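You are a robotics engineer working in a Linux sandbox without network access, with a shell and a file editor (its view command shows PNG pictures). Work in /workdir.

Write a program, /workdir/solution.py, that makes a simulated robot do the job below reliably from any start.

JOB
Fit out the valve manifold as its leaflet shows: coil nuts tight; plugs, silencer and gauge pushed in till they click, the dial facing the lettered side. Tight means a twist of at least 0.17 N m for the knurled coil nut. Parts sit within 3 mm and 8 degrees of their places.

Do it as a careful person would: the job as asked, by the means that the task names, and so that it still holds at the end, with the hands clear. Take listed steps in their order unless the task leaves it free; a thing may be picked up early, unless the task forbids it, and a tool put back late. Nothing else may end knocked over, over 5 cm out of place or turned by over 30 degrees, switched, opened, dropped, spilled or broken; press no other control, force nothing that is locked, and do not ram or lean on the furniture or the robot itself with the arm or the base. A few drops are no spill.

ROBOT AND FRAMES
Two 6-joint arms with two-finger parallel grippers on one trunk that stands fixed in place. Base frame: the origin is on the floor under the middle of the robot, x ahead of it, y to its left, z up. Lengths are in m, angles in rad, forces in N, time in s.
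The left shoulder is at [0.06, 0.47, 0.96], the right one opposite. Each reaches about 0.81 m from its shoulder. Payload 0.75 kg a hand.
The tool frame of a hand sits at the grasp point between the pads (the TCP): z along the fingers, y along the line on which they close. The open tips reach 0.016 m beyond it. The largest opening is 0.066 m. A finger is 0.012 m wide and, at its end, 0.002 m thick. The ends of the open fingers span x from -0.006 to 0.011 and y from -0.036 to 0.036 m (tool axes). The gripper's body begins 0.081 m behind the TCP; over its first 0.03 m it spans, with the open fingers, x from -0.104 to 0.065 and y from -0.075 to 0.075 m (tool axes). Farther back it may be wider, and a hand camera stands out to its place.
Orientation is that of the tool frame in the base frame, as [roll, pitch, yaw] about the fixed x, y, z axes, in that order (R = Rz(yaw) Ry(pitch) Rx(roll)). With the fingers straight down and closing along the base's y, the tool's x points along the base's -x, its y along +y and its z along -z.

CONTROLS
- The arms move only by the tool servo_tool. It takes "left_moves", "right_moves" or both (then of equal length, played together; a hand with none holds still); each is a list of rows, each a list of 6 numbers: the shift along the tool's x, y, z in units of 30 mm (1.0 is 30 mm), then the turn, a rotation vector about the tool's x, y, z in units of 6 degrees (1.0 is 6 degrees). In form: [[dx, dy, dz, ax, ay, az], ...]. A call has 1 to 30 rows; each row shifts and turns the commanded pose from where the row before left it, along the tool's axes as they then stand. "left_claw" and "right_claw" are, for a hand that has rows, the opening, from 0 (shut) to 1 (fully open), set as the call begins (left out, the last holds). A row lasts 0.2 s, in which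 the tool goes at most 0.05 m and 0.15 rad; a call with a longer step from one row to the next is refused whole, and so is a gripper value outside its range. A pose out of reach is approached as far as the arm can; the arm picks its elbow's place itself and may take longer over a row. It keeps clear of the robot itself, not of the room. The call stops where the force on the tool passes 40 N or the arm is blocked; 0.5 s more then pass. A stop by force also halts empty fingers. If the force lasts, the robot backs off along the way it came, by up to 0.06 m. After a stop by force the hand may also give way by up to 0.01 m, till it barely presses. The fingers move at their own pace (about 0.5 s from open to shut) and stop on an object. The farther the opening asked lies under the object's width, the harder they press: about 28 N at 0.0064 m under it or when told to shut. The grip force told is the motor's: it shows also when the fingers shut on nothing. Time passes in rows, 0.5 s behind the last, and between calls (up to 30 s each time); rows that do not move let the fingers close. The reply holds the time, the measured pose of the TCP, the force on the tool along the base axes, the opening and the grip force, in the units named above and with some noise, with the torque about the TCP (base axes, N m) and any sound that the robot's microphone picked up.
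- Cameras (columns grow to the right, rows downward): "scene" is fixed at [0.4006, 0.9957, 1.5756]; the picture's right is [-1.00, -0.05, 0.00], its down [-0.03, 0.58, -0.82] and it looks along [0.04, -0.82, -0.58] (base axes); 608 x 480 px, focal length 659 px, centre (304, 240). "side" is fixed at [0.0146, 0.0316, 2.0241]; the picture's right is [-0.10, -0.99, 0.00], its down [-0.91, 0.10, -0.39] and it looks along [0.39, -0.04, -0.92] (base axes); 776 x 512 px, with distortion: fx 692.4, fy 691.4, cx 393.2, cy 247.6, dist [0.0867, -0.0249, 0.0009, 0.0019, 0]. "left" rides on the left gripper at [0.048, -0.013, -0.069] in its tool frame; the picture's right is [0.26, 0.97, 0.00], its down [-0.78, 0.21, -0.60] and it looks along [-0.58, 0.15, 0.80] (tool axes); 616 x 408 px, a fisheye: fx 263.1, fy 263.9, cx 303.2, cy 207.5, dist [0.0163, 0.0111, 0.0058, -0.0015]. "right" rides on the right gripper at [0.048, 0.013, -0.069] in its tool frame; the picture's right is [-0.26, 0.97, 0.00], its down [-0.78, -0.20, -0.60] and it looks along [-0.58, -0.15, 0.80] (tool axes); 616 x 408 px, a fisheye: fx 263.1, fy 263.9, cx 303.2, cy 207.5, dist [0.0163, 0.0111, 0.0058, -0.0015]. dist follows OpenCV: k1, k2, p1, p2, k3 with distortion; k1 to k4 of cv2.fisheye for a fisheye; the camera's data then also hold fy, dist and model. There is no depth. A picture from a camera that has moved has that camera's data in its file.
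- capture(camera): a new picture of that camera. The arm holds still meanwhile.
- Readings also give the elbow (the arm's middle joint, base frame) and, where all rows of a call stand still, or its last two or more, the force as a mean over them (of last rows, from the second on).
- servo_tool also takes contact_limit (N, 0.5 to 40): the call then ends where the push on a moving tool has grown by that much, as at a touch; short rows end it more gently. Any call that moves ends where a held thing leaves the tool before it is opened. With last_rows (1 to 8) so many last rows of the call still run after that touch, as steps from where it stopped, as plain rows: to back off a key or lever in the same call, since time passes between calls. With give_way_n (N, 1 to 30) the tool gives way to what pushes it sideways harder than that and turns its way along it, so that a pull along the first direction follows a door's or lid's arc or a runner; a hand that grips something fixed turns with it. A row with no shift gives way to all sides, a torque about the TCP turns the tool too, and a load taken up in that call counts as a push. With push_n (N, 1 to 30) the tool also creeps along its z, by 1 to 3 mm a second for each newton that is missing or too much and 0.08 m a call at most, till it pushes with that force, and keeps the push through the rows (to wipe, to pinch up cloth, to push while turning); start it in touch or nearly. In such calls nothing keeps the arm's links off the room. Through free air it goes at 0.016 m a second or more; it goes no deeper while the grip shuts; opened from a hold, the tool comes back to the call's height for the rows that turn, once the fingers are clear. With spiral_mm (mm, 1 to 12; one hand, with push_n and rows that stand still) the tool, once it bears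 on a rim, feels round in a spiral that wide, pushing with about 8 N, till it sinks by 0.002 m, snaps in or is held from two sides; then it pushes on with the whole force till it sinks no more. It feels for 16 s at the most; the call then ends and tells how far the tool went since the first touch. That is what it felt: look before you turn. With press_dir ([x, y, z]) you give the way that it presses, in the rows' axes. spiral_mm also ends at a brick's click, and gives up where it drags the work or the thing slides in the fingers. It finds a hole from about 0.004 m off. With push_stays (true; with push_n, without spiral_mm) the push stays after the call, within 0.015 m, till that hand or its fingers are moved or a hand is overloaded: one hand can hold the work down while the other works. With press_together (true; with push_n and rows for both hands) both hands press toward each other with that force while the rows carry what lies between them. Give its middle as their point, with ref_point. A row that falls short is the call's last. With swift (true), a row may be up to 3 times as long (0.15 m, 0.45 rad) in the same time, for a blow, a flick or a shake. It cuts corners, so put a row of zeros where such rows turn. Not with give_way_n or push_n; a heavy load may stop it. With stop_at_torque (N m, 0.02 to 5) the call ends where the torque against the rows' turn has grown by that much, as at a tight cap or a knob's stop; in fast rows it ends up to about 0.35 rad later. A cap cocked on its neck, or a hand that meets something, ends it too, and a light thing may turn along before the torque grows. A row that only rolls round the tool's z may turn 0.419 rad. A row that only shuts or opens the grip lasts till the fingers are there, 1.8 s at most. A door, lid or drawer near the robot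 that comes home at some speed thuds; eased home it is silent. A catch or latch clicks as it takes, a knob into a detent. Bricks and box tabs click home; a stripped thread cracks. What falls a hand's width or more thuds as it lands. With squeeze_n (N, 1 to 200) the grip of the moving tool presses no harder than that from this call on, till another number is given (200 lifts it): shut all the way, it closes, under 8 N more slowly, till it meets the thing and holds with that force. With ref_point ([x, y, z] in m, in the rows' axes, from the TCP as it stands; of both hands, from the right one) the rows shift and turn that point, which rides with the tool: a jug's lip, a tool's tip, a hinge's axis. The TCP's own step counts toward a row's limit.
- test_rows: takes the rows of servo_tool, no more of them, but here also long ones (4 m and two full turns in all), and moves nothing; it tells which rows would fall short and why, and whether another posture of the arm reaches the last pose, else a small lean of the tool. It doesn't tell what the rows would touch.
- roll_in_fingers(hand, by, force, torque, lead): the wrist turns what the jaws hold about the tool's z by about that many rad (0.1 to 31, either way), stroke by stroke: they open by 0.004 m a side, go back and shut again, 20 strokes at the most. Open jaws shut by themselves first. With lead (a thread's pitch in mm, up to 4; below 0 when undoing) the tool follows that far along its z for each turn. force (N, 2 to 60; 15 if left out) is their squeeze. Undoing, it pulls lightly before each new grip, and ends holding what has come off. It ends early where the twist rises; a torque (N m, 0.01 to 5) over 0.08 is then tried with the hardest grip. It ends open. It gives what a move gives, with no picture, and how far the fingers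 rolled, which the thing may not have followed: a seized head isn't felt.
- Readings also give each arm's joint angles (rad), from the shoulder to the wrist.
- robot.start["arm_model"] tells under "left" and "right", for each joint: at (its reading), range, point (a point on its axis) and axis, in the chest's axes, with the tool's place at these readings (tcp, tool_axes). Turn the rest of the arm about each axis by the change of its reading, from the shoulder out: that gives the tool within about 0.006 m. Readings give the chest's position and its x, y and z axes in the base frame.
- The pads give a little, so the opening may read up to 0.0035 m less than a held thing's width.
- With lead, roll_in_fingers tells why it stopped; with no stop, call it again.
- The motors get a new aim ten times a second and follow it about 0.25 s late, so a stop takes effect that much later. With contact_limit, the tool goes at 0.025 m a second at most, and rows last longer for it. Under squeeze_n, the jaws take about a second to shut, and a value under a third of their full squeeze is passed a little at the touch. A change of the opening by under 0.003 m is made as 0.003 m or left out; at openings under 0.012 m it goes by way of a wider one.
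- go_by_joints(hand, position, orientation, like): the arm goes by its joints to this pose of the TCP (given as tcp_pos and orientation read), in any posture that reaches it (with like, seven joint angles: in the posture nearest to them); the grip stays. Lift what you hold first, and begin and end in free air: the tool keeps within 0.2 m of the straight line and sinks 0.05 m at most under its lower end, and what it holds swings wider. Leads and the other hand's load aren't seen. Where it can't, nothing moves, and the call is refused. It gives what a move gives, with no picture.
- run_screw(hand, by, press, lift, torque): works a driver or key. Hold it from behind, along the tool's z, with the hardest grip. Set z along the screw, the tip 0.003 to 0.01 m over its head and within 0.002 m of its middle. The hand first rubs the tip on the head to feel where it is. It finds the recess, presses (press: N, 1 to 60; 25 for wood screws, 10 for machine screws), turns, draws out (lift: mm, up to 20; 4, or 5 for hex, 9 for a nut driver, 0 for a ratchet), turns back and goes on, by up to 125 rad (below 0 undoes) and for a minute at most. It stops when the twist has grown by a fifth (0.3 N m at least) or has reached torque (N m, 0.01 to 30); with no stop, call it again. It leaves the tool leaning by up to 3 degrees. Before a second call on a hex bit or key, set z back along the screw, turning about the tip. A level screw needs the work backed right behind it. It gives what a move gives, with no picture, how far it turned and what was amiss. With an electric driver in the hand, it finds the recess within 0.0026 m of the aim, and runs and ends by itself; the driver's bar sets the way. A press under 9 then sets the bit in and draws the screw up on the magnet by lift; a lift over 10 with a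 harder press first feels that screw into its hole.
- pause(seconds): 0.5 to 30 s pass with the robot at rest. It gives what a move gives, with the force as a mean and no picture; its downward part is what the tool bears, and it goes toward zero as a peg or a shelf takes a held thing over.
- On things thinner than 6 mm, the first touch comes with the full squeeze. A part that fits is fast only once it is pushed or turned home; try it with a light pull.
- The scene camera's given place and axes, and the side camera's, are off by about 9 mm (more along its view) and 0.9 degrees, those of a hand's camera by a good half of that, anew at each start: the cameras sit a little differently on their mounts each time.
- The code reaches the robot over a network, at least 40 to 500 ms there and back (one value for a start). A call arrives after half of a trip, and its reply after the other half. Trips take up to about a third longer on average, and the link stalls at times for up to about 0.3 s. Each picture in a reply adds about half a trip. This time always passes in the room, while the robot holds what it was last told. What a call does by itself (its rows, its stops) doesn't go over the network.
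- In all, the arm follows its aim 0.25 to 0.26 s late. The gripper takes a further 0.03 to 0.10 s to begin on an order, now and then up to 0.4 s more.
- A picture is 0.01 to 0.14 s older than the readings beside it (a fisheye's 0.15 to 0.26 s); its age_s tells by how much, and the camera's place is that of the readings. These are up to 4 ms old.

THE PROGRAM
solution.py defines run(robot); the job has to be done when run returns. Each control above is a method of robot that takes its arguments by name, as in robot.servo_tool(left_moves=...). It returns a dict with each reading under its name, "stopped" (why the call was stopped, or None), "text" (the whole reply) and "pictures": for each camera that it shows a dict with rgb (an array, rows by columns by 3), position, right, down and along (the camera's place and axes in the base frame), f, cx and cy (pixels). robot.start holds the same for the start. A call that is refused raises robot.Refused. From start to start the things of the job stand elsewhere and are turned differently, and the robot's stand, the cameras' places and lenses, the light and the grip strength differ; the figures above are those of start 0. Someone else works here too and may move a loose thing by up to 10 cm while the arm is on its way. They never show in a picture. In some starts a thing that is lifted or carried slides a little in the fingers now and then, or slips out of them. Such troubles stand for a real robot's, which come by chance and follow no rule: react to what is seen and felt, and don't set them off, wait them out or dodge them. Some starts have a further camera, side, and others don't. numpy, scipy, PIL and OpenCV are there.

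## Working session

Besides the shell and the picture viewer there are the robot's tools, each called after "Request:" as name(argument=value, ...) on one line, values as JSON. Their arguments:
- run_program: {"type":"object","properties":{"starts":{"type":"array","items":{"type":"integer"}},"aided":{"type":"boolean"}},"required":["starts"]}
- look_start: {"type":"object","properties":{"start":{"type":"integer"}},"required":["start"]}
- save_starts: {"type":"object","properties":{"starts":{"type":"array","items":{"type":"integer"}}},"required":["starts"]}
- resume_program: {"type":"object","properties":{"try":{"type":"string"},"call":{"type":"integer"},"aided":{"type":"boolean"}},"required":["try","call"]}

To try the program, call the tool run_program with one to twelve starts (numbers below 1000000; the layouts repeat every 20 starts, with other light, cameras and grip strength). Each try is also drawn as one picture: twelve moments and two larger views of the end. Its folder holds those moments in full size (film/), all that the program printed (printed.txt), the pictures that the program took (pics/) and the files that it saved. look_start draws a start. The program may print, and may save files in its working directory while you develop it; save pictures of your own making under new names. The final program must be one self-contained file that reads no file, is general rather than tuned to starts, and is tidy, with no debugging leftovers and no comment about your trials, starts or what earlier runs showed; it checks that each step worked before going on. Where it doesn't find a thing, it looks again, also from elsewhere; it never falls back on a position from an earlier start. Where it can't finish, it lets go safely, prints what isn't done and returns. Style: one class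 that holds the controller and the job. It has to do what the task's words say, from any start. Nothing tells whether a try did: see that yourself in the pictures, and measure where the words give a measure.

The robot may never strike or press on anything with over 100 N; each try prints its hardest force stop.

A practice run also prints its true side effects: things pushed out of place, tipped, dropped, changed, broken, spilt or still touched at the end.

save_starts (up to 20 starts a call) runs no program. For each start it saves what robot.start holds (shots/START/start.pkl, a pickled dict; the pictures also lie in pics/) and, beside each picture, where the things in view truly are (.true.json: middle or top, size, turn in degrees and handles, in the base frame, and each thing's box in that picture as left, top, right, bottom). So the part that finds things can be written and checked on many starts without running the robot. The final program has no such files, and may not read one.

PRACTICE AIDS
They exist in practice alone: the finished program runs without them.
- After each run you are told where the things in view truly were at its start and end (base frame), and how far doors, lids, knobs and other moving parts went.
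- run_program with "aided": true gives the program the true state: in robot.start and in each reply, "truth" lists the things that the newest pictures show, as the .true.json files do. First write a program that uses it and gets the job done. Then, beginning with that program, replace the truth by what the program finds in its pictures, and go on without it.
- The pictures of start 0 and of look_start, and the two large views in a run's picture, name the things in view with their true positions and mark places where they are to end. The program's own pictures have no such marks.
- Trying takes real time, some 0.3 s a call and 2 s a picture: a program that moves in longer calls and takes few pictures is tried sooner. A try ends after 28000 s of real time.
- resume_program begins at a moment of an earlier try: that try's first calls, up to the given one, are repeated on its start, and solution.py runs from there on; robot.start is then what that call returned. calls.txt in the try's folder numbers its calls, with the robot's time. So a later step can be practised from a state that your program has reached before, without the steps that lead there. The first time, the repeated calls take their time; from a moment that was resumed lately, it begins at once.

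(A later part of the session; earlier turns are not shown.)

Request:
run_program(starts=[169,170,171,172,173,174,175,176,177,178,179,180])

```text
start 169: the program ran to its end; ended at 1064 s after 558 calls; force stops 2, the hardest at 43 N; side effects: none; picture: runs/060_start169/film.png
truly, at the start (base frame, m): solenoid coil middle [0.572, 0.267, 0.766], turned -20.0 degrees; solenoid coil middle [0.577, 0.193, 0.766], turned -98.0 degrees; solenoid coil middle [0.571, 0.121, 0.766], turned -170.0 degrees; knurled coil nut middle [0.49, 0.26, 0.755], turned -90.0 degrees; knurled coil nut middle [0.49, 0.194, 0.755], turned -90.0 degrees; knurled coil nut middle [0.49, 0.128, 0.755], turned -90.0 degrees; pressure gauge middle [0.59, -0.21, 0.787], turned -90.0 degrees; blanking plug middle [0.52, -0.21, 0.772], turned -90.0 degrees; blanking plug middle [0.52, -0.29, 0.772], turned -90.0 degrees; bronze silencer middle [0.59, -0.29, 0.78], turned -90.0 degrees; valve kit board middle [0.52, -0.03, 0.754], turned -90.0 degrees; valve manifold middle [0.55, -0.03, 0.79], turned -90.0 degrees; fixed jaw middle [0.61, 0.542, 0.751], turned 92.0 degrees; fixed jaw middle [0.61, 0.898, 0.751], turned -92.0 degrees; sliding jaw middle [0.61, 0.478, 0.751], turned 92.0 degrees; sliding jaw middle [0.61, 0.962, 0.751], turned -92.0 degrees
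truly, at the end (base frame, m): solenoid coil middle [0.576, 0.023, 0.806], turned -89.0 degrees; solenoid coil middle [0.577, -0.033, 0.806], turned -89.0 degrees; solenoid coil middle [0.579, -0.089, 0.806], turned -88.0 degrees; knurled coil nut middle [0.569, 0.023, 0.832], turned -108.0 degrees; knurled coil nut middle [0.57, -0.033, 0.832], turned -25.0 degrees; knurled coil nut middle [0.571, -0.089, 0.832], turned 28.0 degrees; pressure gauge middle [0.517, 0.032, 0.82], turned -89.0 degrees; blanking plug middle [0.519, -0.058, 0.805], turned -122.0 degrees; blanking plug middle [0.518, -0.016, 0.805], turned -59.0 degrees; bronze silencer middle [0.519, -0.1, 0.813], turned -75.0 degrees; sliding jaw middle [0.61, 0.478, 0.751], turned 92.0 degrees; fixed jaw middle [0.61, 0.542, 0.751], turned 92.0 degrees; clamping knob middle [0.697, 0.458, 0.758], turned -90.0 degrees; aluminium billet middle [0.701, 0.54, 0.757], turned 2.0 degrees
fitting the plug in port A: the plug doesn't go on

start 170: the program ran to its end; ended at 820 s after 423 calls; force stops 0; side effects: none; picture: runs/060_start170/film.png
truly, at the start (base frame, m): solenoid coil middle [0.572, 0.267, 0.766], turned -20.0 degrees; solenoid coil middle [0.577, 0.193, 0.766], turned -98.0 degrees; solenoid coil middle [0.571, 0.121, 0.766], turned -170.0 degrees; knurled coil nut middle [0.49, 0.26, 0.755], turned -90.0 degrees; knurled coil nut middle [0.49, 0.194, 0.755], turned -90.0 degrees; knurled coil nut middle [0.49, 0.128, 0.755], turned -90.0 degrees; pressure gauge middle [0.59, -0.21, 0.787], turned -90.0 degrees; blanking plug middle [0.52, -0.21, 0.772], turned -90.0 degrees; blanking plug middle [0.52, -0.29, 0.772], turned -90.0 degrees; bronze silencer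 middle [0.59, -0.29, 0.78], turned -90.0 degrees; valve manifold middle [0.55, -0.03, 0.79], turned -90.0 degrees; valve kit board middle [0.52, -0.03, 0.754], turned -90.0 degrees; sliding jaw middle [0.61, 0.478, 0.751], turned 92.0 degrees
truly, at the end (base frame, m): solenoid coil middle [0.581, 0.027, 0.806], turned -90.0 degrees; solenoid coil middle [0.581, -0.029, 0.806], turned -90.0 degrees; solenoid coil middle [0.581, -0.085, 0.806], turned -90.0 degrees; knurled coil nut middle [0.574, 0.027, 0.832], turned -145.0 degrees; knurled coil nut middle [0.574, -0.029, 0.832], turned 30.0 degrees; knurled coil nut middle [0.574, -0.085, 0.832], turned 23.0 degrees; pressure gauge middle [0.522, 0.037, 0.82], turned -90.0 degrees; blanking plug middle [0.522, -0.011, 0.805], turned -74.0 degrees; blanking plug middle [0.522, -0.053, 0.805], turned -59.0 degrees; bronze silencer middle [0.522, -0.095, 0.813], turned -62.0 degrees; sliding jaw middle [0.61, 0.478, 0.751], turned 92.0 degrees; fixed jaw middle [0.61, 0.542, 0.751], turned 92.0 degrees; clamping knob middle [0.697, 0.458, 0.758], turned -90.0 degrees; aluminium billet middle [0.701, 0.54, 0.757], turned 2.0 degrees

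start 171: the program ran to its end; ended at 979 s after 495 calls; force stops 0; side effects: none; picture: runs/060_start171/film.png
truly, at the start (base frame, m): solenoid coil middle [0.572, 0.267, 0.766], turned -20.0 degrees; solenoid coil middle [0.577, 0.193, 0.766], turned -98.0 degrees; solenoid coil middle [0.571, 0.121, 0.766], turned -170.0 degrees; knurled coil nut middle [0.49, 0.26, 0.755], turned -90.0 degrees; knurled coil nut middle [0.49, 0.194, 0.755], turned -90.0 degrees; knurled coil nut middle [0.49, 0.128, 0.755], turned -90.0 degrees; pressure gauge middle [0.59, -0.21, 0.787], turned -90.0 degrees; blanking plug middle [0.52, -0.21, 0.772], turned -90.0 degrees; blanking plug middle [0.52, -0.29, 0.772], turned -90.0 degrees; bronze silencer middle [0.59, -0.29, 0.78], turned -90.0 degrees; valve manifold middle [0.55, -0.03, 0.79], turned -90.0 degrees; valve kit board middle [0.52, -0.03, 0.754], turned -90.0 degrees
truly, at the end (base frame, m): solenoid coil middle [0.577, 0.021, 0.806], turned -90.0 degrees; solenoid coil middle [0.577, -0.035, 0.806], turned -90.0 degrees; solenoid coil middle [0.577, -0.091, 0.806], turned -90.0 degrees; knurled coil nut middle [0.57, 0.021, 0.832], turned -125.0 degrees; knurled coil nut middle [0.571, -0.035, 0.832], turned -21.0 degrees; knurled coil nut middle [0.571, -0.091, 0.832], turned 20.0 degrees; pressure gauge middle [0.518, 0.031, 0.82], turned -90.0 degrees; blanking plug middle [0.519, -0.017, 0.805], turned -60.0 degrees; blanking plug middle [0.519, -0.059, 0.805], turned -77.0 degrees; bronze silencer middle [0.519, -0.101, 0.813], turned -76.0 degrees; sliding jaw middle [0.61, 0.478, 0.751], turned 92.0 degrees; fixed jaw middle [0.61, 0.542, 0.751], turned 92.0 degrees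; clamping knob middle [0.697, 0.458, 0.758], turned -90.0 degrees; aluminium billet middle [0.701, 0.54, 0.757], turned 2.0 degrees

start 172: the program ran to its end; ended at 998 s after 470 calls; force stops 0; side effects: none; picture: runs/060_start172/film.png
truly, at the start (base frame, m): solenoid coil middle [0.572, 0.267, 0.766], turned -20.0 degrees; solenoid coil middle [0.577, 0.193, 0.766], turned -98.0 degrees; solenoid coil middle [0.571, 0.121, 0.766], turned -170.0 degrees; knurled coil nut middle [0.49, 0.26, 0.755], turned -90.0 degrees; knurled coil nut middle [0.49, 0.194, 0.755], turned -90.0 degrees; knurled coil nut middle [0.49, 0.128, 0.755], turned -90.0 degrees; pressure gauge middle [0.59, -0.21, 0.787], turned -90.0 degrees; blanking plug middle [0.52, -0.21, 0.772], turned -90.0 degrees; blanking plug middle [0.52, -0.29, 0.772], turned -90.0 degrees; bronze silencer middle [0.59, -0.29, 0.78], turned -90.0 degrees; valve kit board middle [0.52, -0.03, 0.754], turned -90.0 degrees; valve manifold middle [0.55, -0.03, 0.79], turned -90.0 degrees
truly, at the end (base frame, m): solenoid coil middle [0.582, 0.022, 0.806], turned -91.0 degrees; solenoid coil middle [0.582, -0.034, 0.806], turned -91.0 degrees; solenoid coil middle [0.581, -0.09, 0.806], turned -91.0 degrees; knurled coil nut middle [0.576, 0.022, 0.832], turned -114.0 degrees; knurled coil nut middle [0.575, -0.034, 0.832], turned -20.0 degrees; knurled coil nut middle [0.574, -0.09, 0.832], turned 22.0 degrees; pressure gauge middle [0.524, 0.033, 0.82], turned -91.0 degrees; blanking plug middle [0.523, -0.015, 0.805], turned -79.0 degrees; blanking plug middle [0.522, -0.057, 0.805], turned -60.0 degrees; bronze silencer middle [0.521, -0.099, 0.813], turned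 -75.0 degrees; sliding jaw middle [0.61, 0.478, 0.751], turned 92.0 degrees; fixed jaw middle [0.61, 0.542, 0.751], turned 92.0 degrees; clamping knob middle [0.697, 0.458, 0.758], turned -90.0 degrees; aluminium billet middle [0.701, 0.54, 0.757], turned 2.0 degrees
fitting the coil 1: the coil slipped out of the fingers
fitting the coil 3: the coil slipped out of the fingers

start 173: the program ran to its end; ended at 1069 s after 487 calls; force stops 0; side effects: none; picture: runs/060_start173/film.png
truly, at the start (base frame, m): solenoid coil middle [0.572, 0.267, 0.766], turned -20.0 degrees; solenoid coil middle [0.577, 0.193, 0.766], turned -98.0 degrees; solenoid coil middle [0.571, 0.121, 0.766], turned -170.0 degrees; knurled coil nut middle [0.49, 0.26, 0.755], turned -90.0 degrees; knurled coil nut middle [0.49, 0.194, 0.755], turned -90.0 degrees; knurled coil nut middle [0.49, 0.128, 0.755], turned -90.0 degrees; pressure gauge middle [0.59, -0.21, 0.787], turned -90.0 degrees; blanking plug middle [0.52, -0.21, 0.772], turned -90.0 degrees; blanking plug middle [0.52, -0.29, 0.772], turned -90.0 degrees; bronze silencer middle [0.59, -0.29, 0.78], turned -90.0 degrees; valve kit board middle [0.52, -0.03, 0.754], turned -90.0 degrees; valve manifold middle [0.55, -0.03, 0.79], turned -90.0 degrees; fixed jaw middle [0.61, 0.898, 0.751], turned -92.0 degrees; fixed jaw middle [0.61, 0.542, 0.751], turned 92.0 degrees; sliding jaw middle [0.61, 0.962, 0.751], turned -92.0 degrees; sliding jaw middle [0.61, 0.478, 0.751], turned 92.0 degrees
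truly, at the end (base frame, m): solenoid coil middle [0.581, 0.02, 0.806], turned -92.0 degrees; solenoid coil middle [0.58, -0.036, 0.806], turned -91.0 degrees; solenoid coil middle [0.579, -0.092, 0.806], turned -91.0 degrees; knurled coil nut middle [0.574, 0.021, 0.832], turned -104.0 degrees; knurled coil nut middle [0.573, -0.035, 0.832], turned 16.0 degrees; knurled coil nut middle [0.572, -0.091, 0.832], turned 27.0 degrees; pressure gauge middle [0.522, 0.032, 0.82], turned -92.0 degrees; blanking plug middle [0.521, -0.016, 0.805], turned -61.0 degrees; blanking plug middle [0.52, -0.058, 0.805], turned -77.0 degrees; bronze silencer middle [0.52, -0.1, 0.813], turned -73.0 degrees; sliding jaw middle [0.61, 0.478, 0.751], turned 92.0 degrees; fixed jaw middle [0.61, 0.542, 0.751], turned 92.0 degrees; clamping knob middle [0.697, 0.458, 0.758], turned -90.0 degrees; aluminium billet middle [0.701, 0.54, 0.757], turned 2.0 degrees
fitting the coil 2: the coil isn't where it was
fitting the coil nut 2: the coil nut doesn't go on

start 174: the program ran to its end; ended at 1169 s after 543 calls; force stops 1, the hardest at 40 N; side effects: none; picture: runs/060_start174/film.png
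truly, at the start (base frame, m): solenoid coil middle [0.572, 0.267, 0.766], turned -20.0 degrees; solenoid coil middle [0.577, 0.193, 0.766], turned -98.0 degrees; solenoid coil middle [0.571, 0.121, 0.766], turned -170.0 degrees; knurled coil nut middle [0.49, 0.26, 0.755], turned -90.0 degrees; knurled coil nut middle [0.49, 0.194, 0.755], turned -90.0 degrees; knurled coil nut middle [0.49, 0.128, 0.755], turned -90.0 degrees; pressure gauge middle [0.59, -0.21, 0.787], turned -90.0 degrees; blanking plug middle [0.52, -0.21, 0.772], turned -90.0 degrees; blanking plug middle [0.52, -0.29, 0.772], turned -90.0 degrees; bronze silencer middle [0.59, -0.29, 0.78], turned -90.0 degrees; valve kit board middle [0.52, -0.03, 0.754], turned -90.0 degrees; valve manifold middle [0.55, -0.03, 0.79], turned -90.0 degrees
truly, at the end (base frame, m): solenoid coil middle [0.553, 0.014, 0.806], turned -91.0 degrees; solenoid coil middle [0.552, -0.042, 0.806], turned -91.0 degrees; solenoid coil middle [0.551, -0.098, 0.806], turned -91.0 degrees; knurled coil nut middle [0.545, 0.015, 0.832], turned -100.0 degrees; knurled coil nut middle [0.545, -0.041, 0.832], turned -26.0 degrees; knurled coil nut middle [0.544, -0.097, 0.832], turned 25.0 degrees; pressure gauge middle [0.493, 0.025, 0.82], turned -91.0 degrees; blanking plug middle [0.493, -0.023, 0.805], turned -76.0 degrees; blanking plug middle [0.493, -0.065, 0.805], turned -60.0 degrees; bronze silencer middle [0.492, -0.107, 0.813], turned -74.0 degrees; sliding jaw middle [0.61, 0.478, 0.751], turned 92.0 degrees; fixed jaw middle [0.61, 0.542, 0.751], turned 92.0 degrees; clamping knob middle [0.697, 0.458, 0.758], turned -90.0 degrees; aluminium billet middle [0.701, 0.54, 0.757], turned 2.0 degrees
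fitting the gauge in port P: something is in the gauge's way

start 175: the program ran to its end; ended at 998 s after 478 calls; force stops 1, the hardest at 40 N; side effects: none; picture: runs/060_start175/film.png
truly, at the start (base frame, m): solenoid coil middle [0.572, 0.267, 0.766], turned -20.0 degrees; solenoid coil middle [0.577, 0.193, 0.766], turned -98.0 degrees; solenoid coil middle [0.571, 0.121, 0.766], turned -170.0 degrees; knurled coil nut middle [0.49, 0.26, 0.755], turned -90.0 degrees; knurled coil nut middle [0.49, 0.194, 0.755], turned -90.0 degrees; knurled coil nut middle [0.49, 0.128, 0.755], turned -90.0 degrees; pressure gauge middle [0.59, -0.21, 0.787], turned -90.0 degrees; blanking plug middle [0.52, -0.21, 0.772], turned -90.0 degrees; blanking plug middle [0.52, -0.29, 0.772], turned -90.0 degrees; bronze silencer middle [0.59, -0.29, 0.78], turned -90.0 degrees; valve manifold middle [0.55, -0.03, 0.79], turned -90.0 degrees; valve kit board middle [0.52, -0.03, 0.754], turned -90.0 degrees
truly, at the end (base frame, m): solenoid coil middle [0.578, 0.02, 0.806], turned -91.0 degrees; solenoid coil middle [0.577, -0.036, 0.806], turned -91.0 degrees; solenoid coil middle [0.576, -0.092, 0.806], turned -91.0 degrees; knurled coil nut middle [0.571, 0.021, 0.832], turned -106.0 degrees; knurled coil nut middle [0.57, -0.035, 0.832], turned 25.0 degrees; knurled coil nut middle [0.568, -0.091, 0.832], turned 21.0 degrees; pressure gauge middle [0.519, 0.032, 0.82], turned -91.0 degrees; blanking plug middle [0.518, -0.016, 0.805], turned -77.0 degrees; blanking plug middle [0.517, -0.058, 0.805], turned -60.0 degrees; bronze silencer middle [0.516, -0.1, 0.813], turned -74.0 degrees; sliding jaw middle [0.61, 0.478, 0.751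], turned 92.0 degrees; fixed jaw middle [0.61, 0.542, 0.751], turned 92.0 degrees; clamping knob middle [0.697, 0.458, 0.758], turned -90.0 degrees; aluminium billet middle [0.701, 0.54, 0.757], turned 2.0 degrees
fitting the coil 1: the coil slipped out of the fingers

start 176: the program ran to its end; ended at 968 s after 473 calls; force stops 0; side effects: none; picture: runs/060_start176/film.png
truly, at the start (base frame, m): solenoid coil middle [0.572, 0.267, 0.766], turned -20.0 degrees; solenoid coil middle [0.577, 0.193, 0.766], turned -98.0 degrees; solenoid coil middle [0.571, 0.121, 0.766], turned -170.0 degrees; knurled coil nut middle [0.49, 0.26, 0.755], turned -90.0 degrees; knurled coil nut middle [0.49, 0.194, 0.755], turned -90.0 degrees; knurled coil nut middle [0.49, 0.128, 0.755], turned -90.0 degrees; pressure gauge middle [0.59, -0.21, 0.787], turned -90.0 degrees; blanking plug middle [0.52, -0.21, 0.772], turned -90.0 degrees; blanking plug middle [0.52, -0.29, 0.772], turned -90.0 degrees; bronze silencer middle [0.59, -0.29, 0.78], turned -90.0 degrees; valve manifold middle [0.55, -0.03, 0.79], turned -90.0 degrees; valve kit board middle [0.52, -0.03, 0.754], turned -90.0 degrees
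truly, at the end (base frame, m): solenoid coil middle [0.578, 0.024, 0.806], turned -89.0 degrees; solenoid coil middle [0.579, -0.032, 0.806], turned -89.0 degrees; solenoid coil middle [0.58, -0.088, 0.806], turned -89.0 degrees; knurled coil nut middle [0.571, 0.024, 0.832], turned -113.0 degrees; knurled coil nut middle [0.572, -0.032, 0.832], turned -26.0 degrees; knurled coil nut middle [0.573, -0.088, 0.832], turned 24.0 degrees; pressure gauge middle [0.519, 0.033, 0.82], turned -90.0 degrees; blanking plug middle [0.52, -0.015, 0.805], turned -78.0 degrees; blanking plug middle [0.52, -0.057, 0.805], turned -58.0 degrees; bronze silencer middle [0.521, -0.099, 0.813], turned -63.0 degrees; sliding jaw middle [0.61, 0.478, 0.751], turned 92.0 degrees; fixed jaw middle [0.61, 0.542, 0.751], turned 92.0 degrees; clamping knob middle [0.697, 0.458, 0.758], turned -90.0 degrees; aluminium billet middle [0.701, 0.54, 0.757], turned 2.0 degrees

start 177: the program ran to its end; ended at 927 s after 465 calls; force stops 1, the hardest at 40 N; side effects: none; picture: runs/060_start177/film.png
truly, at the start (base frame, m): solenoid coil middle [0.572, 0.267, 0.766], turned -20.0 degrees; solenoid coil middle [0.577, 0.193, 0.766], turned -98.0 degrees; solenoid coil middle [0.571, 0.121, 0.766], turned -170.0 degrees; knurled coil nut middle [0.49, 0.26, 0.755], turned -90.0 degrees; knurled coil nut middle [0.49, 0.194, 0.755], turned -90.0 degrees; knurled coil nut middle [0.49, 0.128, 0.755], turned -90.0 degrees; pressure gauge middle [0.59, -0.21, 0.787], turned -90.0 degrees; blanking plug middle [0.52, -0.21, 0.772], turned -90.0 degrees; blanking plug middle [0.52, -0.29, 0.772], turned -90.0 degrees; bronze silencer middle [0.59, -0.29, 0.78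], turned -90.0 degrees; valve kit board middle [0.52, -0.03, 0.754], turned -90.0 degrees; valve manifold middle [0.55, -0.03, 0.79], turned -90.0 degrees
truly, at the end (base frame, m): solenoid coil middle [0.567, 0.022, 0.806], turned -91.0 degrees; solenoid coil middle [0.567, -0.034, 0.806], turned -91.0 degrees; solenoid coil middle [0.567, -0.09, 0.806], turned -91.0 degrees; knurled coil nut middle [0.561, 0.022, 0.832], turned -109.0 degrees; knurled coil nut middle [0.56, -0.034, 0.832], turned -6.0 degrees; knurled coil nut middle [0.559, -0.09, 0.832], turned 20.0 degrees; pressure gauge middle [0.509, 0.033, 0.82], turned -91.0 degrees; blanking plug middle [0.508, -0.015, 0.805], turned -77.0 degrees; blanking plug middle [0.508, -0.057, 0.805], turned -58.0 degrees; bronze silencer middle [0.507, -0.099, 0.813], turned -89.0 degrees; sliding jaw middle [0.61, 0.478, 0.751], turned 92.0 degrees; fixed jaw middle [0.61, 0.542, 0.751], turned 92.0 degrees; clamping knob middle [0.697, 0.458, 0.758], turned -90.0 degrees; aluminium billet middle [0.701, 0.54, 0.757], turned 2.0 degrees
fitting the coil nut 1: the coil nut isn't on its thread

start 178: the program ran to its end; ended at 842 s after 447 calls; force stops 0; side effects: none; picture: runs/060_start178/film.png
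truly, at the start (base frame, m): solenoid coil middle [0.572, 0.267, 0.766], turned -20.0 degrees; solenoid coil middle [0.577, 0.193, 0.766], turned -98.0 degrees; solenoid coil middle [0.571, 0.121, 0.766], turned -170.0 degrees; knurled coil nut middle [0.49, 0.26, 0.755], turned -90.0 degrees; knurled coil nut middle [0.49, 0.194, 0.755], turned -90.0 degrees; knurled coil nut middle [0.49, 0.128, 0.755], turned -90.0 degrees; pressure gauge middle [0.59, -0.21, 0.787], turned -90.0 degrees; blanking plug middle [0.52, -0.21, 0.772], turned -90.0 degrees; blanking plug middle [0.52, -0.29, 0.772], turned -90.0 degrees; bronze silencer middle [0.59, -0.29, 0.78], turned -90.0 degrees; valve kit board middle [0.52, -0.03, 0.754], turned -90.0 degrees; valve manifold middle [0.55, -0.03, 0.79], turned -90.0 degrees
truly, at the end (base frame, m): solenoid coil middle [0.581, 0.022, 0.806], turned -91.0 degrees; solenoid coil middle [0.581, -0.034, 0.806], turned -91.0 degrees; solenoid coil middle [0.58, -0.09, 0.806], turned -91.0 degrees; knurled coil nut middle [0.575, 0.022, 0.832], turned -128.0 degrees; knurled coil nut middle [0.574, -0.033, 0.832], turned -21.0 degrees; knurled coil nut middle [0.573, -0.089, 0.832], turned 21.0 degrees; pressure gauge middle [0.523, 0.033, 0.82], turned -91.0 degrees; blanking plug middle [0.522, -0.015, 0.805], turned -60.0 degrees; blanking plug middle [0.521, -0.057, 0.805], turned -76.0 degrees; bronze silencer middle [0.521, -0.099, 0.813], turned -72.0 degrees; sliding jaw middle [0.61, 0.478, 0.751], turned 92.0 degrees; fixed jaw middle [0.61, 0.542, 0.751], turned 92.0 degrees; clamping knob middle [0.697, 0.458, 0.758], turned -90.0 degrees; aluminium billet middle [0.701, 0.54, 0.757], turned 2.0 degrees
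fitting the coil nut 3: the coil nut isn't on its thread

start 179: the program ran to its end; ended at 811 s after 427 calls; force stops 1, the hardest at 40 N; side effects: none; picture: runs/060_start179/film.png
truly, at the start (base frame, m): solenoid coil middle [0.572, 0.267, 0.766], turned -20.0 degrees; solenoid coil middle [0.577, 0.193, 0.766], turned -98.0 degrees; solenoid coil middle [0.571, 0.121, 0.766], turned -170.0 degrees; knurled coil nut middle [0.49, 0.26, 0.755], turned -90.0 degrees; knurled coil nut middle [0.49, 0.194, 0.755], turned -90.0 degrees; knurled coil nut middle [0.49, 0.128, 0.755], turned -90.0 degrees; pressure gauge middle [0.59, -0.21, 0.787], turned -90.0 degrees; blanking plug middle [0.52, -0.21, 0.772], turned -90.0 degrees; blanking plug middle [0.52, -0.29, 0.772], turned -90.0 degrees; bronze silencer middle [0.59, -0.29, 0.78], turned -90.0 degrees; valve kit board middle [0.52, -0.03, 0.754], turned -90.0 degrees; valve manifold middle [0.55, -0.03, 0.79], turned -90.0 degrees
truly, at the end (base frame, m): solenoid coil middle [0.55, 0.014, 0.806], turned -90.0 degrees; solenoid coil middle [0.55, -0.042, 0.806], turned -89.0 degrees; solenoid coil middle [0.55, -0.097, 0.806], turned -90.0 degrees; knurled coil nut middle [0.543, 0.015, 0.832], turned -114.0 degrees; knurled coil nut middle [0.543, -0.041, 0.832], turned -22.0 degrees; knurled coil nut middle [0.543, -0.097, 0.832], turned 20.0 degrees; pressure gauge middle [0.491, 0.024, 0.82], turned -90.0 degrees; blanking plug middle [0.491, -0.024, 0.805], turned -75.0 degrees; blanking plug middle [0.491, -0.066, 0.805], turned -58.0 degrees; bronze silencer middle [0.491, -0.108, 0.813], turned -73.0 degrees; sliding jaw middle [0.61, 0.478, 0.751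], turned 92.0 degrees; fixed jaw middle [0.61, 0.542, 0.751], turned 92.0 degrees; clamping knob middle [0.697, 0.458, 0.758], turned -90.0 degrees; aluminium billet middle [0.701, 0.54, 0.757], turned 2.0 degrees

start 180: the program ran to its end; ended at 876 s after 444 calls; force stops 0; side effects: none; picture: runs/060_start180/film.png
truly, at the start (base frame, m): solenoid coil middle [0.572, 0.267, 0.766], turned -20.0 degrees; solenoid coil middle [0.577, 0.193, 0.766], turned -98.0 degrees; solenoid coil middle [0.571, 0.121, 0.766], turned -170.0 degrees; knurled coil nut middle [0.49, 0.26, 0.755], turned -90.0 degrees; knurled coil nut middle [0.49, 0.194, 0.755], turned -90.0 degrees; knurled coil nut middle [0.49, 0.128, 0.755], turned -90.0 degrees; pressure gauge middle [0.59, -0.21, 0.787], turned -90.0 degrees; blanking plug middle [0.52, -0.21, 0.772], turned -90.0 degrees; blanking plug middle [0.52, -0.29, 0.772], turned -90.0 degrees; bronze silencer middle [0.59, -0.29, 0.78], turned -90.0 degrees; valve kit board middle [0.52, -0.03, 0.754], turned -90.0 degrees; valve manifold middle [0.55, -0.03, 0.79], turned -90.0 degrees; sliding jaw middle [0.61, 0.478, 0.751], turned 92.0 degrees
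truly, at the end (base frame, m): solenoid coil middle [0.58, 0.02, 0.806], turned -92.0 degrees; solenoid coil middle [0.58, -0.036, 0.806], turned -91.0 degrees; solenoid coil middle [0.579, -0.092, 0.806], turned -91.0 degrees; knurled coil nut middle [0.573, 0.02, 0.832], turned -96.0 degrees; knurled coil nut middle [0.573, -0.036, 0.832], turned -20.0 degrees; knurled coil nut middle [0.572, -0.092, 0.832], turned 23.0 degrees; pressure gauge middle [0.521, 0.031, 0.82], turned -90.0 degrees; blanking plug middle [0.521, -0.017, 0.805], turned -78.0 degrees; blanking plug middle [0.521, -0.059, 0.805], turned -56.0 degrees; bronze silencer middle [0.52, -0.101, 0.813], turned -73.0 degrees; sliding jaw middle [0.61, 0.478, 0.751], turned 92.0 degrees; fixed jaw middle [0.61, 0.542, 0.751], turned 92.0 degrees; clamping knob middle [0.697, 0.458, 0.758], turned -90.0 degrees; aluminium billet middle [0.701, 0.54, 0.757], turned 2.0 degrees
```

```bash
cd /workdir; ls runs/060_start179; for s in 169 170 171 172 173 174 175 176 177 178 179 180; do echo "== $s"; cat runs/060_start$s/printed.txt; grep -ci "click\|snap" runs/060_start$s/calls.txt; done; tail -30 runs/060_start179/calls.txt | cut -c1-220
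```

```text
calls.txt
film
film.png
pics
printed.txt
solution.py
== 169
fitting the plug in port A: the plug doesn't go on
0
== 170
0
== 171
0
== 172
fitting the coil 1: the coil slipped out of the fingers
fitting the coil 3: the coil slipped out of the fingers
0
== 173
fitting the coil 2: the coil isn't where it was
fitting the coil nut 2: the coil nut doesn't go on
0
== 174
fitting the gauge in port P: something is in the gauge's way
0
== 175
fitting the coil 1: the coil slipped out of the fingers
0
== 176
0
== 177
fitting the coil nut 1: the coil nut isn't on its thread
0
== 178
fitting the coil nut 3: the coil nut isn't on its thread
0
== 179
0
== 180
0
398 748.4 s servo_tool
399 756.9 s servo_tool
400 757.9 s servo_tool
401 759.5 s servo_tool
402 759.6 s capture
403 765.7 s servo_tool
404 766.9 s servo_tool
405 772.1 s servo_tool
406 772.2 s capture
407 773.8 s servo_tool
408 777.7 s servo_tool
409 777.8 s capture
410 779.8 s servo_tool
411 781.4 s servo_tool
412 783.4 s servo_tool
413 785.4 s servo_tool
414 787.4 s servo_tool
415 789.5 s servo_tool
416 791.5 s servo_tool
417 793.5 s servo_tool
418 794.8 s servo_tool
419 796.1 s servo_tool
420 797.3 s servo_tool
421 798.5 s servo_tool
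422 799.5 s servo_tool
423 800.5 s servo_tool
424 801.6 s servo_tool
425 801.7 s capture
426 807.1 s servo_tool
427 811.2 s servo_tool
```

View /workdir/runs/060_start179/film.png

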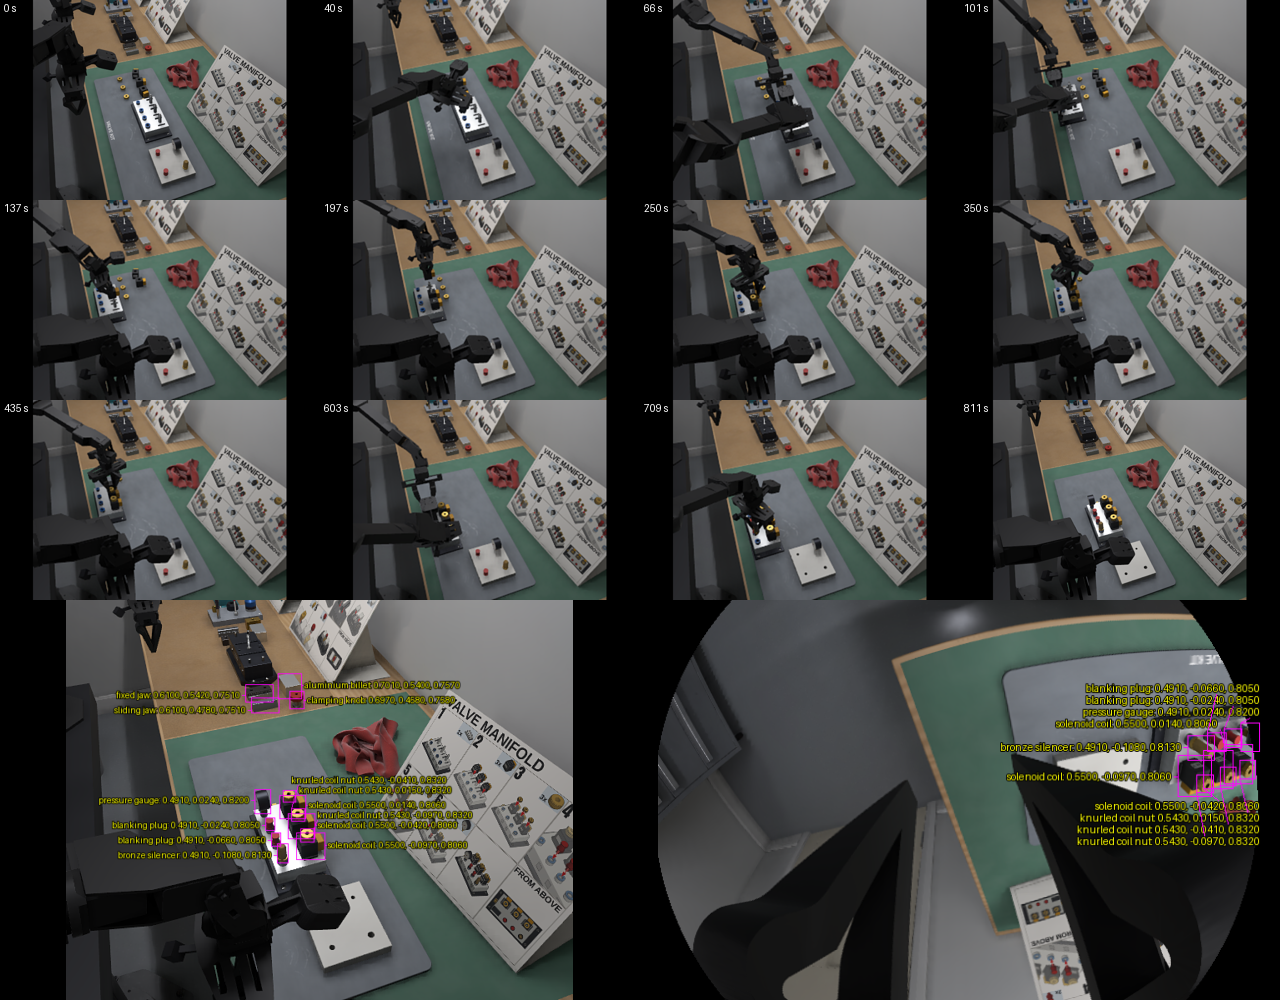

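```bash
cd /workdir; grep -n "def " solution.py | sed -n 60,200p
```

```text
589:    def ring(share):
600:def likeness(view, shape, pose, covers):
619:def fit_part(view, shape, guesses, shift, angle, covers, radius=12, alike=0.6):
639:def fit_fallen(view, kind, spot, covers):
654:def face_shades(view, pose, points, normal, covers, least_slant, tint=LIGHT):
665:def label_inverted(view, pose, covers):
676:def nut_inverted(view, pose, covers):
689:def needle(view, pose, covers):
706:def gauge_reversed(view, pose, covers):
715:def right_way_round(view, kind, pose, covers):
744:def forward(arm, joints):
756:def solve(arm, goal, joints):
770:def bearing(arm, point):
775:def play(arm, joints):
781:def rows_for(arm, aims):
795:def hand_axes(yaw, lean=0.0):
802:def reaching(spot, floor, past=5 * MM):
809:def grasps(kind, pose):
824:def rough_grasps(kind, pose, chance):
838:def best_move(ease, ways, places, spare, most_lean=55 * DEG):
865:    def __init__(self, robot):
880:    def make_arm(self, name, index):
897:    def read(self, arm, reply):
905:    def pose(self, arm):
909:    def manifold(self):
912:    def fitted(self):
917:    def order(self, control, **arguments):
936:    def joints_for(self, arm, goal, margin=0.06):
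949:    def reach(self, arm, goal):
955:    def path(self, arm, goals, stride):
969:    def drive(self, *plans, rest=0, **options):
982:    def move(self, arm, *goals, stride=0.025, free=False, **options):
997:    def go(self, arm, *goals, **options):
1005:    def relax(self, arm, **options):
1009:    def grip(self, arm, opening, rows=2, **options):
1014:    def above(self, arm, pose, height):
1020:    def travel(self, arm, goal, opening=None):
1029:    def look(self, arm):
1035:    def place_view(self, arm, view):
1039:    def learn_mount(self, arm, view):
1050:    def mounted(self):
1054:    def solids(self, without=None):
1063:    def obstacles(self, without=None):
1066:    def covers(self, view, without=None):
1070:    def see_manifold(self, arm, view):
1077:        def fit_near(pose):
1096:    def absorb(self, arm, mount, fit):
1100:        def miss(state):
1121:    def viewpoints(self, arm, centre):
1133:    def survey(self, arm):
1145:    def sight_manifold(self, arm):
1156:    def park(self, arm):
1163:    def expect_manifold(self, pose):
1168:    def haul(self, start, end, shares):
1201:    def hover(self, arm, hold):
1212:    def lies_at(self, goal, within):
1216:    def slide_manifold(self, *goals, pushing=False):
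1254:    def missing(self, kind):
1258:    def lose(self, part):
1263:    def surface(self, point):
1272:    def spots(self, view, kind, covers, fallen):
1286:    def keep_part(self, view, covers, kind, fit, examined=False):
1298:    def spot_standing(self, view, kind):
1308:    def peer_at(self, arm, top, yaws, leans):
1318:    def spot_fallen(self, arm, kind, spot):
1332:    def find_part(self, arm, kind):
1357:    def sight_part(self, arm, part):
1372:    def sight_held(self, arm, view):
1385:    def sight_seat(self, arm, seat):
1410:    def ease(self, arm, tool, opening, obstacles, least_gap=1.5 * MM):
1421:    def costing(self, arm, part, least_gap=1.5 * MM):
1425:        def ease(tool, opening):
1432:    def take(self, arm, part, plan):
1463:    def rise(self, arm, height=45 * MM):
1466:    def held_from(self, arm, place):
1470:    def held_aside(self, arm, place):
1474:    def hold_at(self, arm, place, height, free=False):
1482:    def holds_fast(self, arm, place):
1492:    def release(self, arm):
1500:    def free_places(self, arm, kind, rest, obstacles):
1511:    def put_down(self, arm, place):
1523:    def let_go(self, arm):
1535:    def recover(self):
1542:    def persist(self, name, step, *arguments, tries=3):
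1556:    def line_up(self, arm, turned):
1579:    def press(self, arm, force, **options):
1590:    def roll(self, arm, angle, pace=0.4, **options):
1598:    def slip_on(self, arm, place):
1606:    def centre_on(self, arm, point):
1612:    def screw_on(self, arm, place):
1644:    def in_port(self, arm, place):
1648:    def push_in(self, arm, place, home):
1667:    def plan_step(self, arm, ease, part, seat, places, spare=14 * MM):
1681:    def way_stations(self, arm, ease, part, seat):
1693:    def plan_fit(self, arm, part, seat):
1709:    def fit(self, arm, seat):
1746:    def check(self, arm, seat, done):
1758:    def fill(self, seat):
1776:    def first_sights(self):
1789:    def find_work(self):
1799:    def bring(self, station):
1805:    def fit_out(self):
1813:    def fit_all(self):
1819:    def put_back(self):
1825:    def stand_clear(self):
1829:    def work(self):
1842:def run(robot):
```

```bash
cd /workdir; sed -n 1156,1253p solution.py; sed -n 1535,1556p solution.py; sed -n 1644,1666p solution.py; sed -n 1709,1843p solution.py
```

```text
    def park(self, arm):
        goal = frame([0.36, np.sign(arm.points[0, 1]) * 0.42, self.state[14] + PARKED], DOWN)
        if np.linalg.norm((goal - self.pose(arm))[:3, 3]) > 30 * MM:
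            self.travel(arm, goal)

    # ------------------------------------------------------------ sliding the manifold

    def expect_manifold(self, pose):
        """The manifold has been moved, to about this pose."""
        self.state[[12, 13, 15]] = pose[0, 3], pose[1, 3], heading(pose)
        self.doubt += np.diag(np.r_[np.zeros(12), 0.02, 0.02, 0.0005, 0.1] ** 2)

    def haul(self, start, end, shares):
        """Take the manifold from one pose to another, leading the soft joints by the pull that it takes."""
        holds = [inverse(start) @ self.pose(arm) for arm in self.arms]
        way, swing = (end - start)[:2, 3], wrap(heading(end) - heading(start))
        force = SLIDING_FORCE + 0.2 * len(self.fitted())
        pulls = [np.r_[share * force * unit(way), LIFT] for share in shares]
        count = int(np.linalg.norm(way) / 0.02) + 1
        for share in np.r_[0, 1:count + 1, count] / count:
            place = upright(start[:3, 3] + np.r_[share * way, 0], heading(start) + share * swing)
            plans, rates = [], []
            for arm, hold, pull in zip(self.arms, holds, pulls):
                joints = self.reach(arm, place @ hold)
                motion, (low, high) = forward(arm, joints)[1], play(arm, joints)
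                lead = np.where(np.linalg.solve(motion, np.r_[way, 0, 0, 0, 0]) > 0, high, low)
                aim = joints + lead + SOFTNESS * (pull @ motion[:3])
                plans.append((arm, np.linspace(arm.aim, aim, 8)[1:]))
                rates.append(motion[:3])
                arm.straining = True
            if self.drive(*plans)["stopped"]:
                break
            for arm, hold, pull, rate in zip(self.arms, holds, pulls, rates):
                if share == 0:
                    hold[:3, 3] = (inverse(start) @ self.pose(arm))[:3, 3]
                miss = (place @ hold - self.pose(arm))[:3, 3]
                pull[:2] += 0.6 * np.linalg.solve((rate * SOFTNESS @ rate.T)[:2, :2] + 0.5 * MM * np.eye(2), miss[:2])
                pull[:2] /= max(1, np.linalg.norm(pull[:2]) / (1.6 * force))
                pull[2] = np.clip(LIFT + 0.5 * miss[2] / MM, 0, 2 * LIFT)
        for arm in self.arms:
            arm.straining = False
        self.drive(*[(arm, np.linspace(arm.aim, arm.joints + play(arm, arm.joints).mean(0), 4)[1:])
                     for arm in self.arms])
        self.expect_manifold(midway(*map(self.pose, self.arms)) @ inverse(midway(*holds)))

    def hover(self, arm, hold):
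        """Bring the hand before a place on the manifold. Returns the manifold as the hand sees it."""
        for _ in range(4):
            goal = self.manifold() @ hold @ frame((0, 0, -40 * MM))
            if np.linalg.norm((goal - self.pose(arm))[:3, 3]) > 15 * MM:
                self.travel(arm, goal)
            seen = self.sight_manifold(arm)
            if seen is not None and np.linalg.norm((seen @ hold - self.pose(arm))[:3, 3]) < 60 * MM:
                return seen
        raise Trouble("the %s hand can't get to the manifold" % arm.name)

    def lies_at(self, goal, within):
        miss = step_of(inverse(goal) @ self.manifold())
        return np.linalg.norm(miss[:2]) < within and abs(miss[5]) < within / 0.12

    def slide_manifold(self, *goals, pushing=False):
        """Slide the manifold through these poses with both hands: by the fitting at either end,
        or pushing with the fingers astride its two near corners."""
        if pushing:
            opening, within = 24 * MM, NEAR_HOME
            holds = [frame(np.array([-68, 25, 36]) * MM, hand_axes(-30 * DEG, 33 * DEG)),
                     frame(np.array([-52, -91, 38]) * MM, hand_axes(45 * DEG, 20 * DEG))]
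        else:
            opening, within = 34 * MM, 11 * MM
            holds = [frame(np.array([x, y + side * 3, 60]) * MM, hand_axes(-side * np.pi / 2, 35 * DEG))
                     for (x, y, _), side in ((PORTS["P"], 1), (PORTS["R"], -1))]
        for arm in self.arms:
            self.park(arm)
        goals = list(goals)
        for _ in range(5):
            sights = []
            for arm, hold in zip(self.arms, holds):
                self.grip(arm, opening)
                sights.append(self.hover(arm, hold))
                if self.lies_at(goals[-1], within):
                    return
            for arm, hold, seen in zip(self.arms, holds, sights):
                self.go(arm, seen @ hold @ frame((0, 0, -15 * MM)), seen @ hold, stride=0.008)
                if not pushing and self.grip(arm, 0)["stopped"]:  # a stop by force halts the fingers too
                    self.grip(arm, 0)
            while pushing or all(12 * MM < arm.opening < 23 * MM for arm in self.arms):
                self.haul(self.manifold(), goals[0], (1.2, 0.8) if pushing else (1, 1))
                if len(goals) == 1 or np.linalg.norm((goals[0] - self.manifold())[:2, 3]) > 15 * MM:
                    break
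                goals.pop(0)
            for arm in self.arms:
                self.grip(arm, 36 * MM)
            for arm in self.arms:
                self.go(arm, self.pose(arm) @ frame((0, 0, -40 * MM)))
        raise Trouble("the manifold doesn't slide to its place")

    # ------------------------------------------------------------ finding the parts

    def recover(self):
        """Empty and lift the hands that a mishap has left among the things."""
        for arm in self.arms if self.shaken else ():
            if arm.held is not None or self.pose(arm)[2, 3] < self.state[14] + CLEAR - 10 * MM:
                self.let_go(arm)
        self.shaken = False

    def persist(self, name, step, *arguments, tries=3):
        """Take a step, and take it again where it goes wrong or reports that it isn't finished."""
        for _ in range(tries):
            try:
                self.recover()
                if step(*arguments) is not False:
                    return
            except (Trouble, self.robot.Refused) as trouble:
                print("%s: %s" % (name, trouble))
                self.shaken = True
        raise Trouble("%s doesn't succeed" % name)

    # ------------------------------------------------------------ fitting a part

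    def line_up(self, arm, turned):
    def in_port(self, arm, place):
        """Whether the held part's tube end is in its port, to judge by where the hand is."""
        return self.held_from(arm, place)[2] < 6.5 * MM and self.held_aside(arm, place) < 4.5 * MM

    def push_in(self, arm, place, home):
        """Feel a tube end into its port and, if it is held as it should be, push it until it clicks."""
        held, (first, *further) = arm.held, arm.held.kind.pushes
        if not held.engaged:
            if self.hold_at(arm, place, held.kind.meets - 4 * MM) < held.kind.meets - 2 * MM:
                self.hold_at(arm, place, 3 * MM)
            if not self.in_port(arm, place):
                if self.held_aside(arm, place) > 2.5 * MM:
                    return False
                self.press(arm, first if home else 5, spiral_mm=3.5)
            held.engaged = held.clicked or self.in_port(arm, place)
        if held.clicked or not (home and held.engaged):
            return home and held.engaged
        for force in further:
            if not held.clicked and self.held_from(arm, place)[2] > -4 * MM:
                self.press(arm, force)
        held.engaged = held.clicked or self.holds_fast(arm, place)
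        return held.engaged

    def fit(self, arm, seat):
        """One attempt to get a part into its seat. Returns whether it was felt to go home."""
        kind = seat.kind
        part = next((part for part in self.loose if part.seat is seat), None) or self.find_part(arm, kind)
        plan = part and self.plan_fit(arm, part, seat)
        if not plan:
            seat.setups.pop(0)
            raise Trouble("the %s hand %s" % (arm.name, "can't take it where it lies" if part else "sees none"))
        turned = inverse(self.manifold()) @ plan.end
        # A gauge can't be turned once it has clicked: after a mishap, it is first looked at in its port.
        facing = kind.round or abs(heading(turned)) < DEG and not part.disturbed
        home = facing and tilt(plan.grasp) > 150 * DEG
        self.take(arm, part, plan)
        if not plan.direct:
            self.rise(arm)
            self.put_down(arm, plan.end)
            seat.setups = setups(arm.index)
            return False
        for _ in range(4):
            if arm.held.engaged:
                place = self.manifold() @ turned
                place[:2, 3] += self.held_from(arm, place)[:2]
                if not kind.round:
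                    self.hold_at(arm, place, self.held_from(arm, place)[2] + 1 * MM)
            else:
                self.rise(arm)
                seat.approached = True
                place = self.line_up(arm, turned)
            held = arm.held
            done = (self.push_in(arm, place, home) if kind.tube else
                    self.screw_on(arm, place) if kind is NUT else self.slip_on(arm, place))
            if held.engaged:
                seat.clicked = held.clicked
                self.release(arm)
                return done
        raise Trouble("the %s doesn't go on" % kind.name)

    def check(self, arm, seat, done):
        """Look at a seat: its part is fitted, or is to be taken hold of again, or isn't there."""
        self.loose = [part for part in self.loose if part.seat is not seat]
        found = self.sight_seat(arm, seat)
        if found is None:
            seat.approached = seat.clicked = False
            self.lost_at = apply(self.manifold(), seat.pose[:3, 3]) if self.lost_at is None else self.lost_at
        elif done and found[2, 3] < 2.3 * MM and (seat.kind.round or abs(heading(found)) < 6 * DEG):
            seat.filled = True
        else:
            self.loose.append(loose_part(seat.kind, self.manifold() @ seat.pose @ found, seat=seat))

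    def fill(self, seat):
        """One round of work on a seat. Returns whether that is at an end: its part is fitted, or can't be had."""
        if not seat.setups:
            return True
        hand, site = seat.setups[0]
        stations = PORT_STATIONS if seat.kind.tube else STEM_STATIONS
        arm, station = self.arms[hand], upright(stations[site] + (self.state[14],), 0)
        if np.linalg.norm((station - self.manifold())[:2, 3]) > 25 * MM:
            self.bring(station)
        self.park(self.arms[1 - hand])
        unchecked = seat.approached and not any(part.seat is seat for part in self.loose)
        done = not unchecked and self.fit(arm, seat)
        if seat.approached:
            self.check(arm, seat, done)
        return seat.filled

    # ------------------------------------------------------------ the job

    def first_sights(self):
        """Pictures that may show the manifold: those of the start, then new ones with the hands elsewhere."""
        fixed = [name for name in ("scene", "side") if name in self.robot.start["pictures"]]
        yield from (make_view(self.robot.start["pictures"][name]) for name in fixed)
        for arm in self.arms:
            self.park(arm)
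        for (x, y), arm in product(((0.42, 0.04), (0.36, -0.06), (0.42, 0.2), (0.48, 0.1)), self.arms):
            spot = [x, y * np.sign(arm.points[0, 1]), self.state[14] + PARKED]
            self.travel(arm, frame(spot, hand_axes(0, 20 * DEG)), OPEN)
            yield self.look(arm)
            self.park(arm)
            yield from (make_view(self.robot.capture(camera=name)["pictures"][name]) for name in fixed)

    def find_work(self):
        """Get a first sight of the manifold."""
        for view in self.first_sights():
            fit = find_manifold(view, view.pose, self.body)
            if fit is not None:
                pose = view.pose @ fit.pose
                self.state[12:] = np.r_[pose[:3, 3], heading(pose)]
                return
        raise Trouble("the manifold is not to be seen")

    def bring(self, station):
        """Slide the manifold to where an arm can work on it from above: first along the mat's edge if it
        lies farther back."""
        corner = upright((station[0, 3], *self.state[13:15]), 0)
        self.slide_manifold(*[corner] * bool(self.state[12] > station[0, 3] + 40 * MM), station)

    def fit_out(self):
        self.persist("finding the manifold", self.find_work)
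        self.stand_clear()
        for arm in self.arms:
            self.persist("surveying", self.survey, arm)
        self.home = self.manifold()
        self.fit_all()

    def fit_all(self):
        for seat in self.seats:
            self.persist("fitting the " + seat.name, self.fill, seat, tries=20)
            if not seat.filled:
                raise Trouble("no %s is to be had" % seat.kind.name)

    def put_back(self):
        if self.home is not None and not self.lies_at(self.home, NEAR_HOME):
            if self.state[13] < PORT_STATIONS[1][1] - 20 * MM:  # from there it would run into the parts' holder
                self.bring(upright(PORT_STATIONS[1] + (self.state[14],), 0))
            self.slide_manifold(self.home, pushing=True)

    def stand_clear(self):
        for arm in self.arms:
            self.park(arm)

    def work(self):
        """Do the job, put the manifold back, and say what is left undone."""
        for step in (self.fit_out, lambda: self.persist("putting the manifold back", self.put_back),
                     lambda: self.persist("clearing the hands", self.stand_clear)):
            try:
                step()
            except Trouble as trouble:
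                print("Given up: %s" % trouble)
        for seat in self.seats:
            if not seat.filled:
                print("Not done: %s" % seat.name)


def run(robot):
    ManifoldFitter(robot).work()
```

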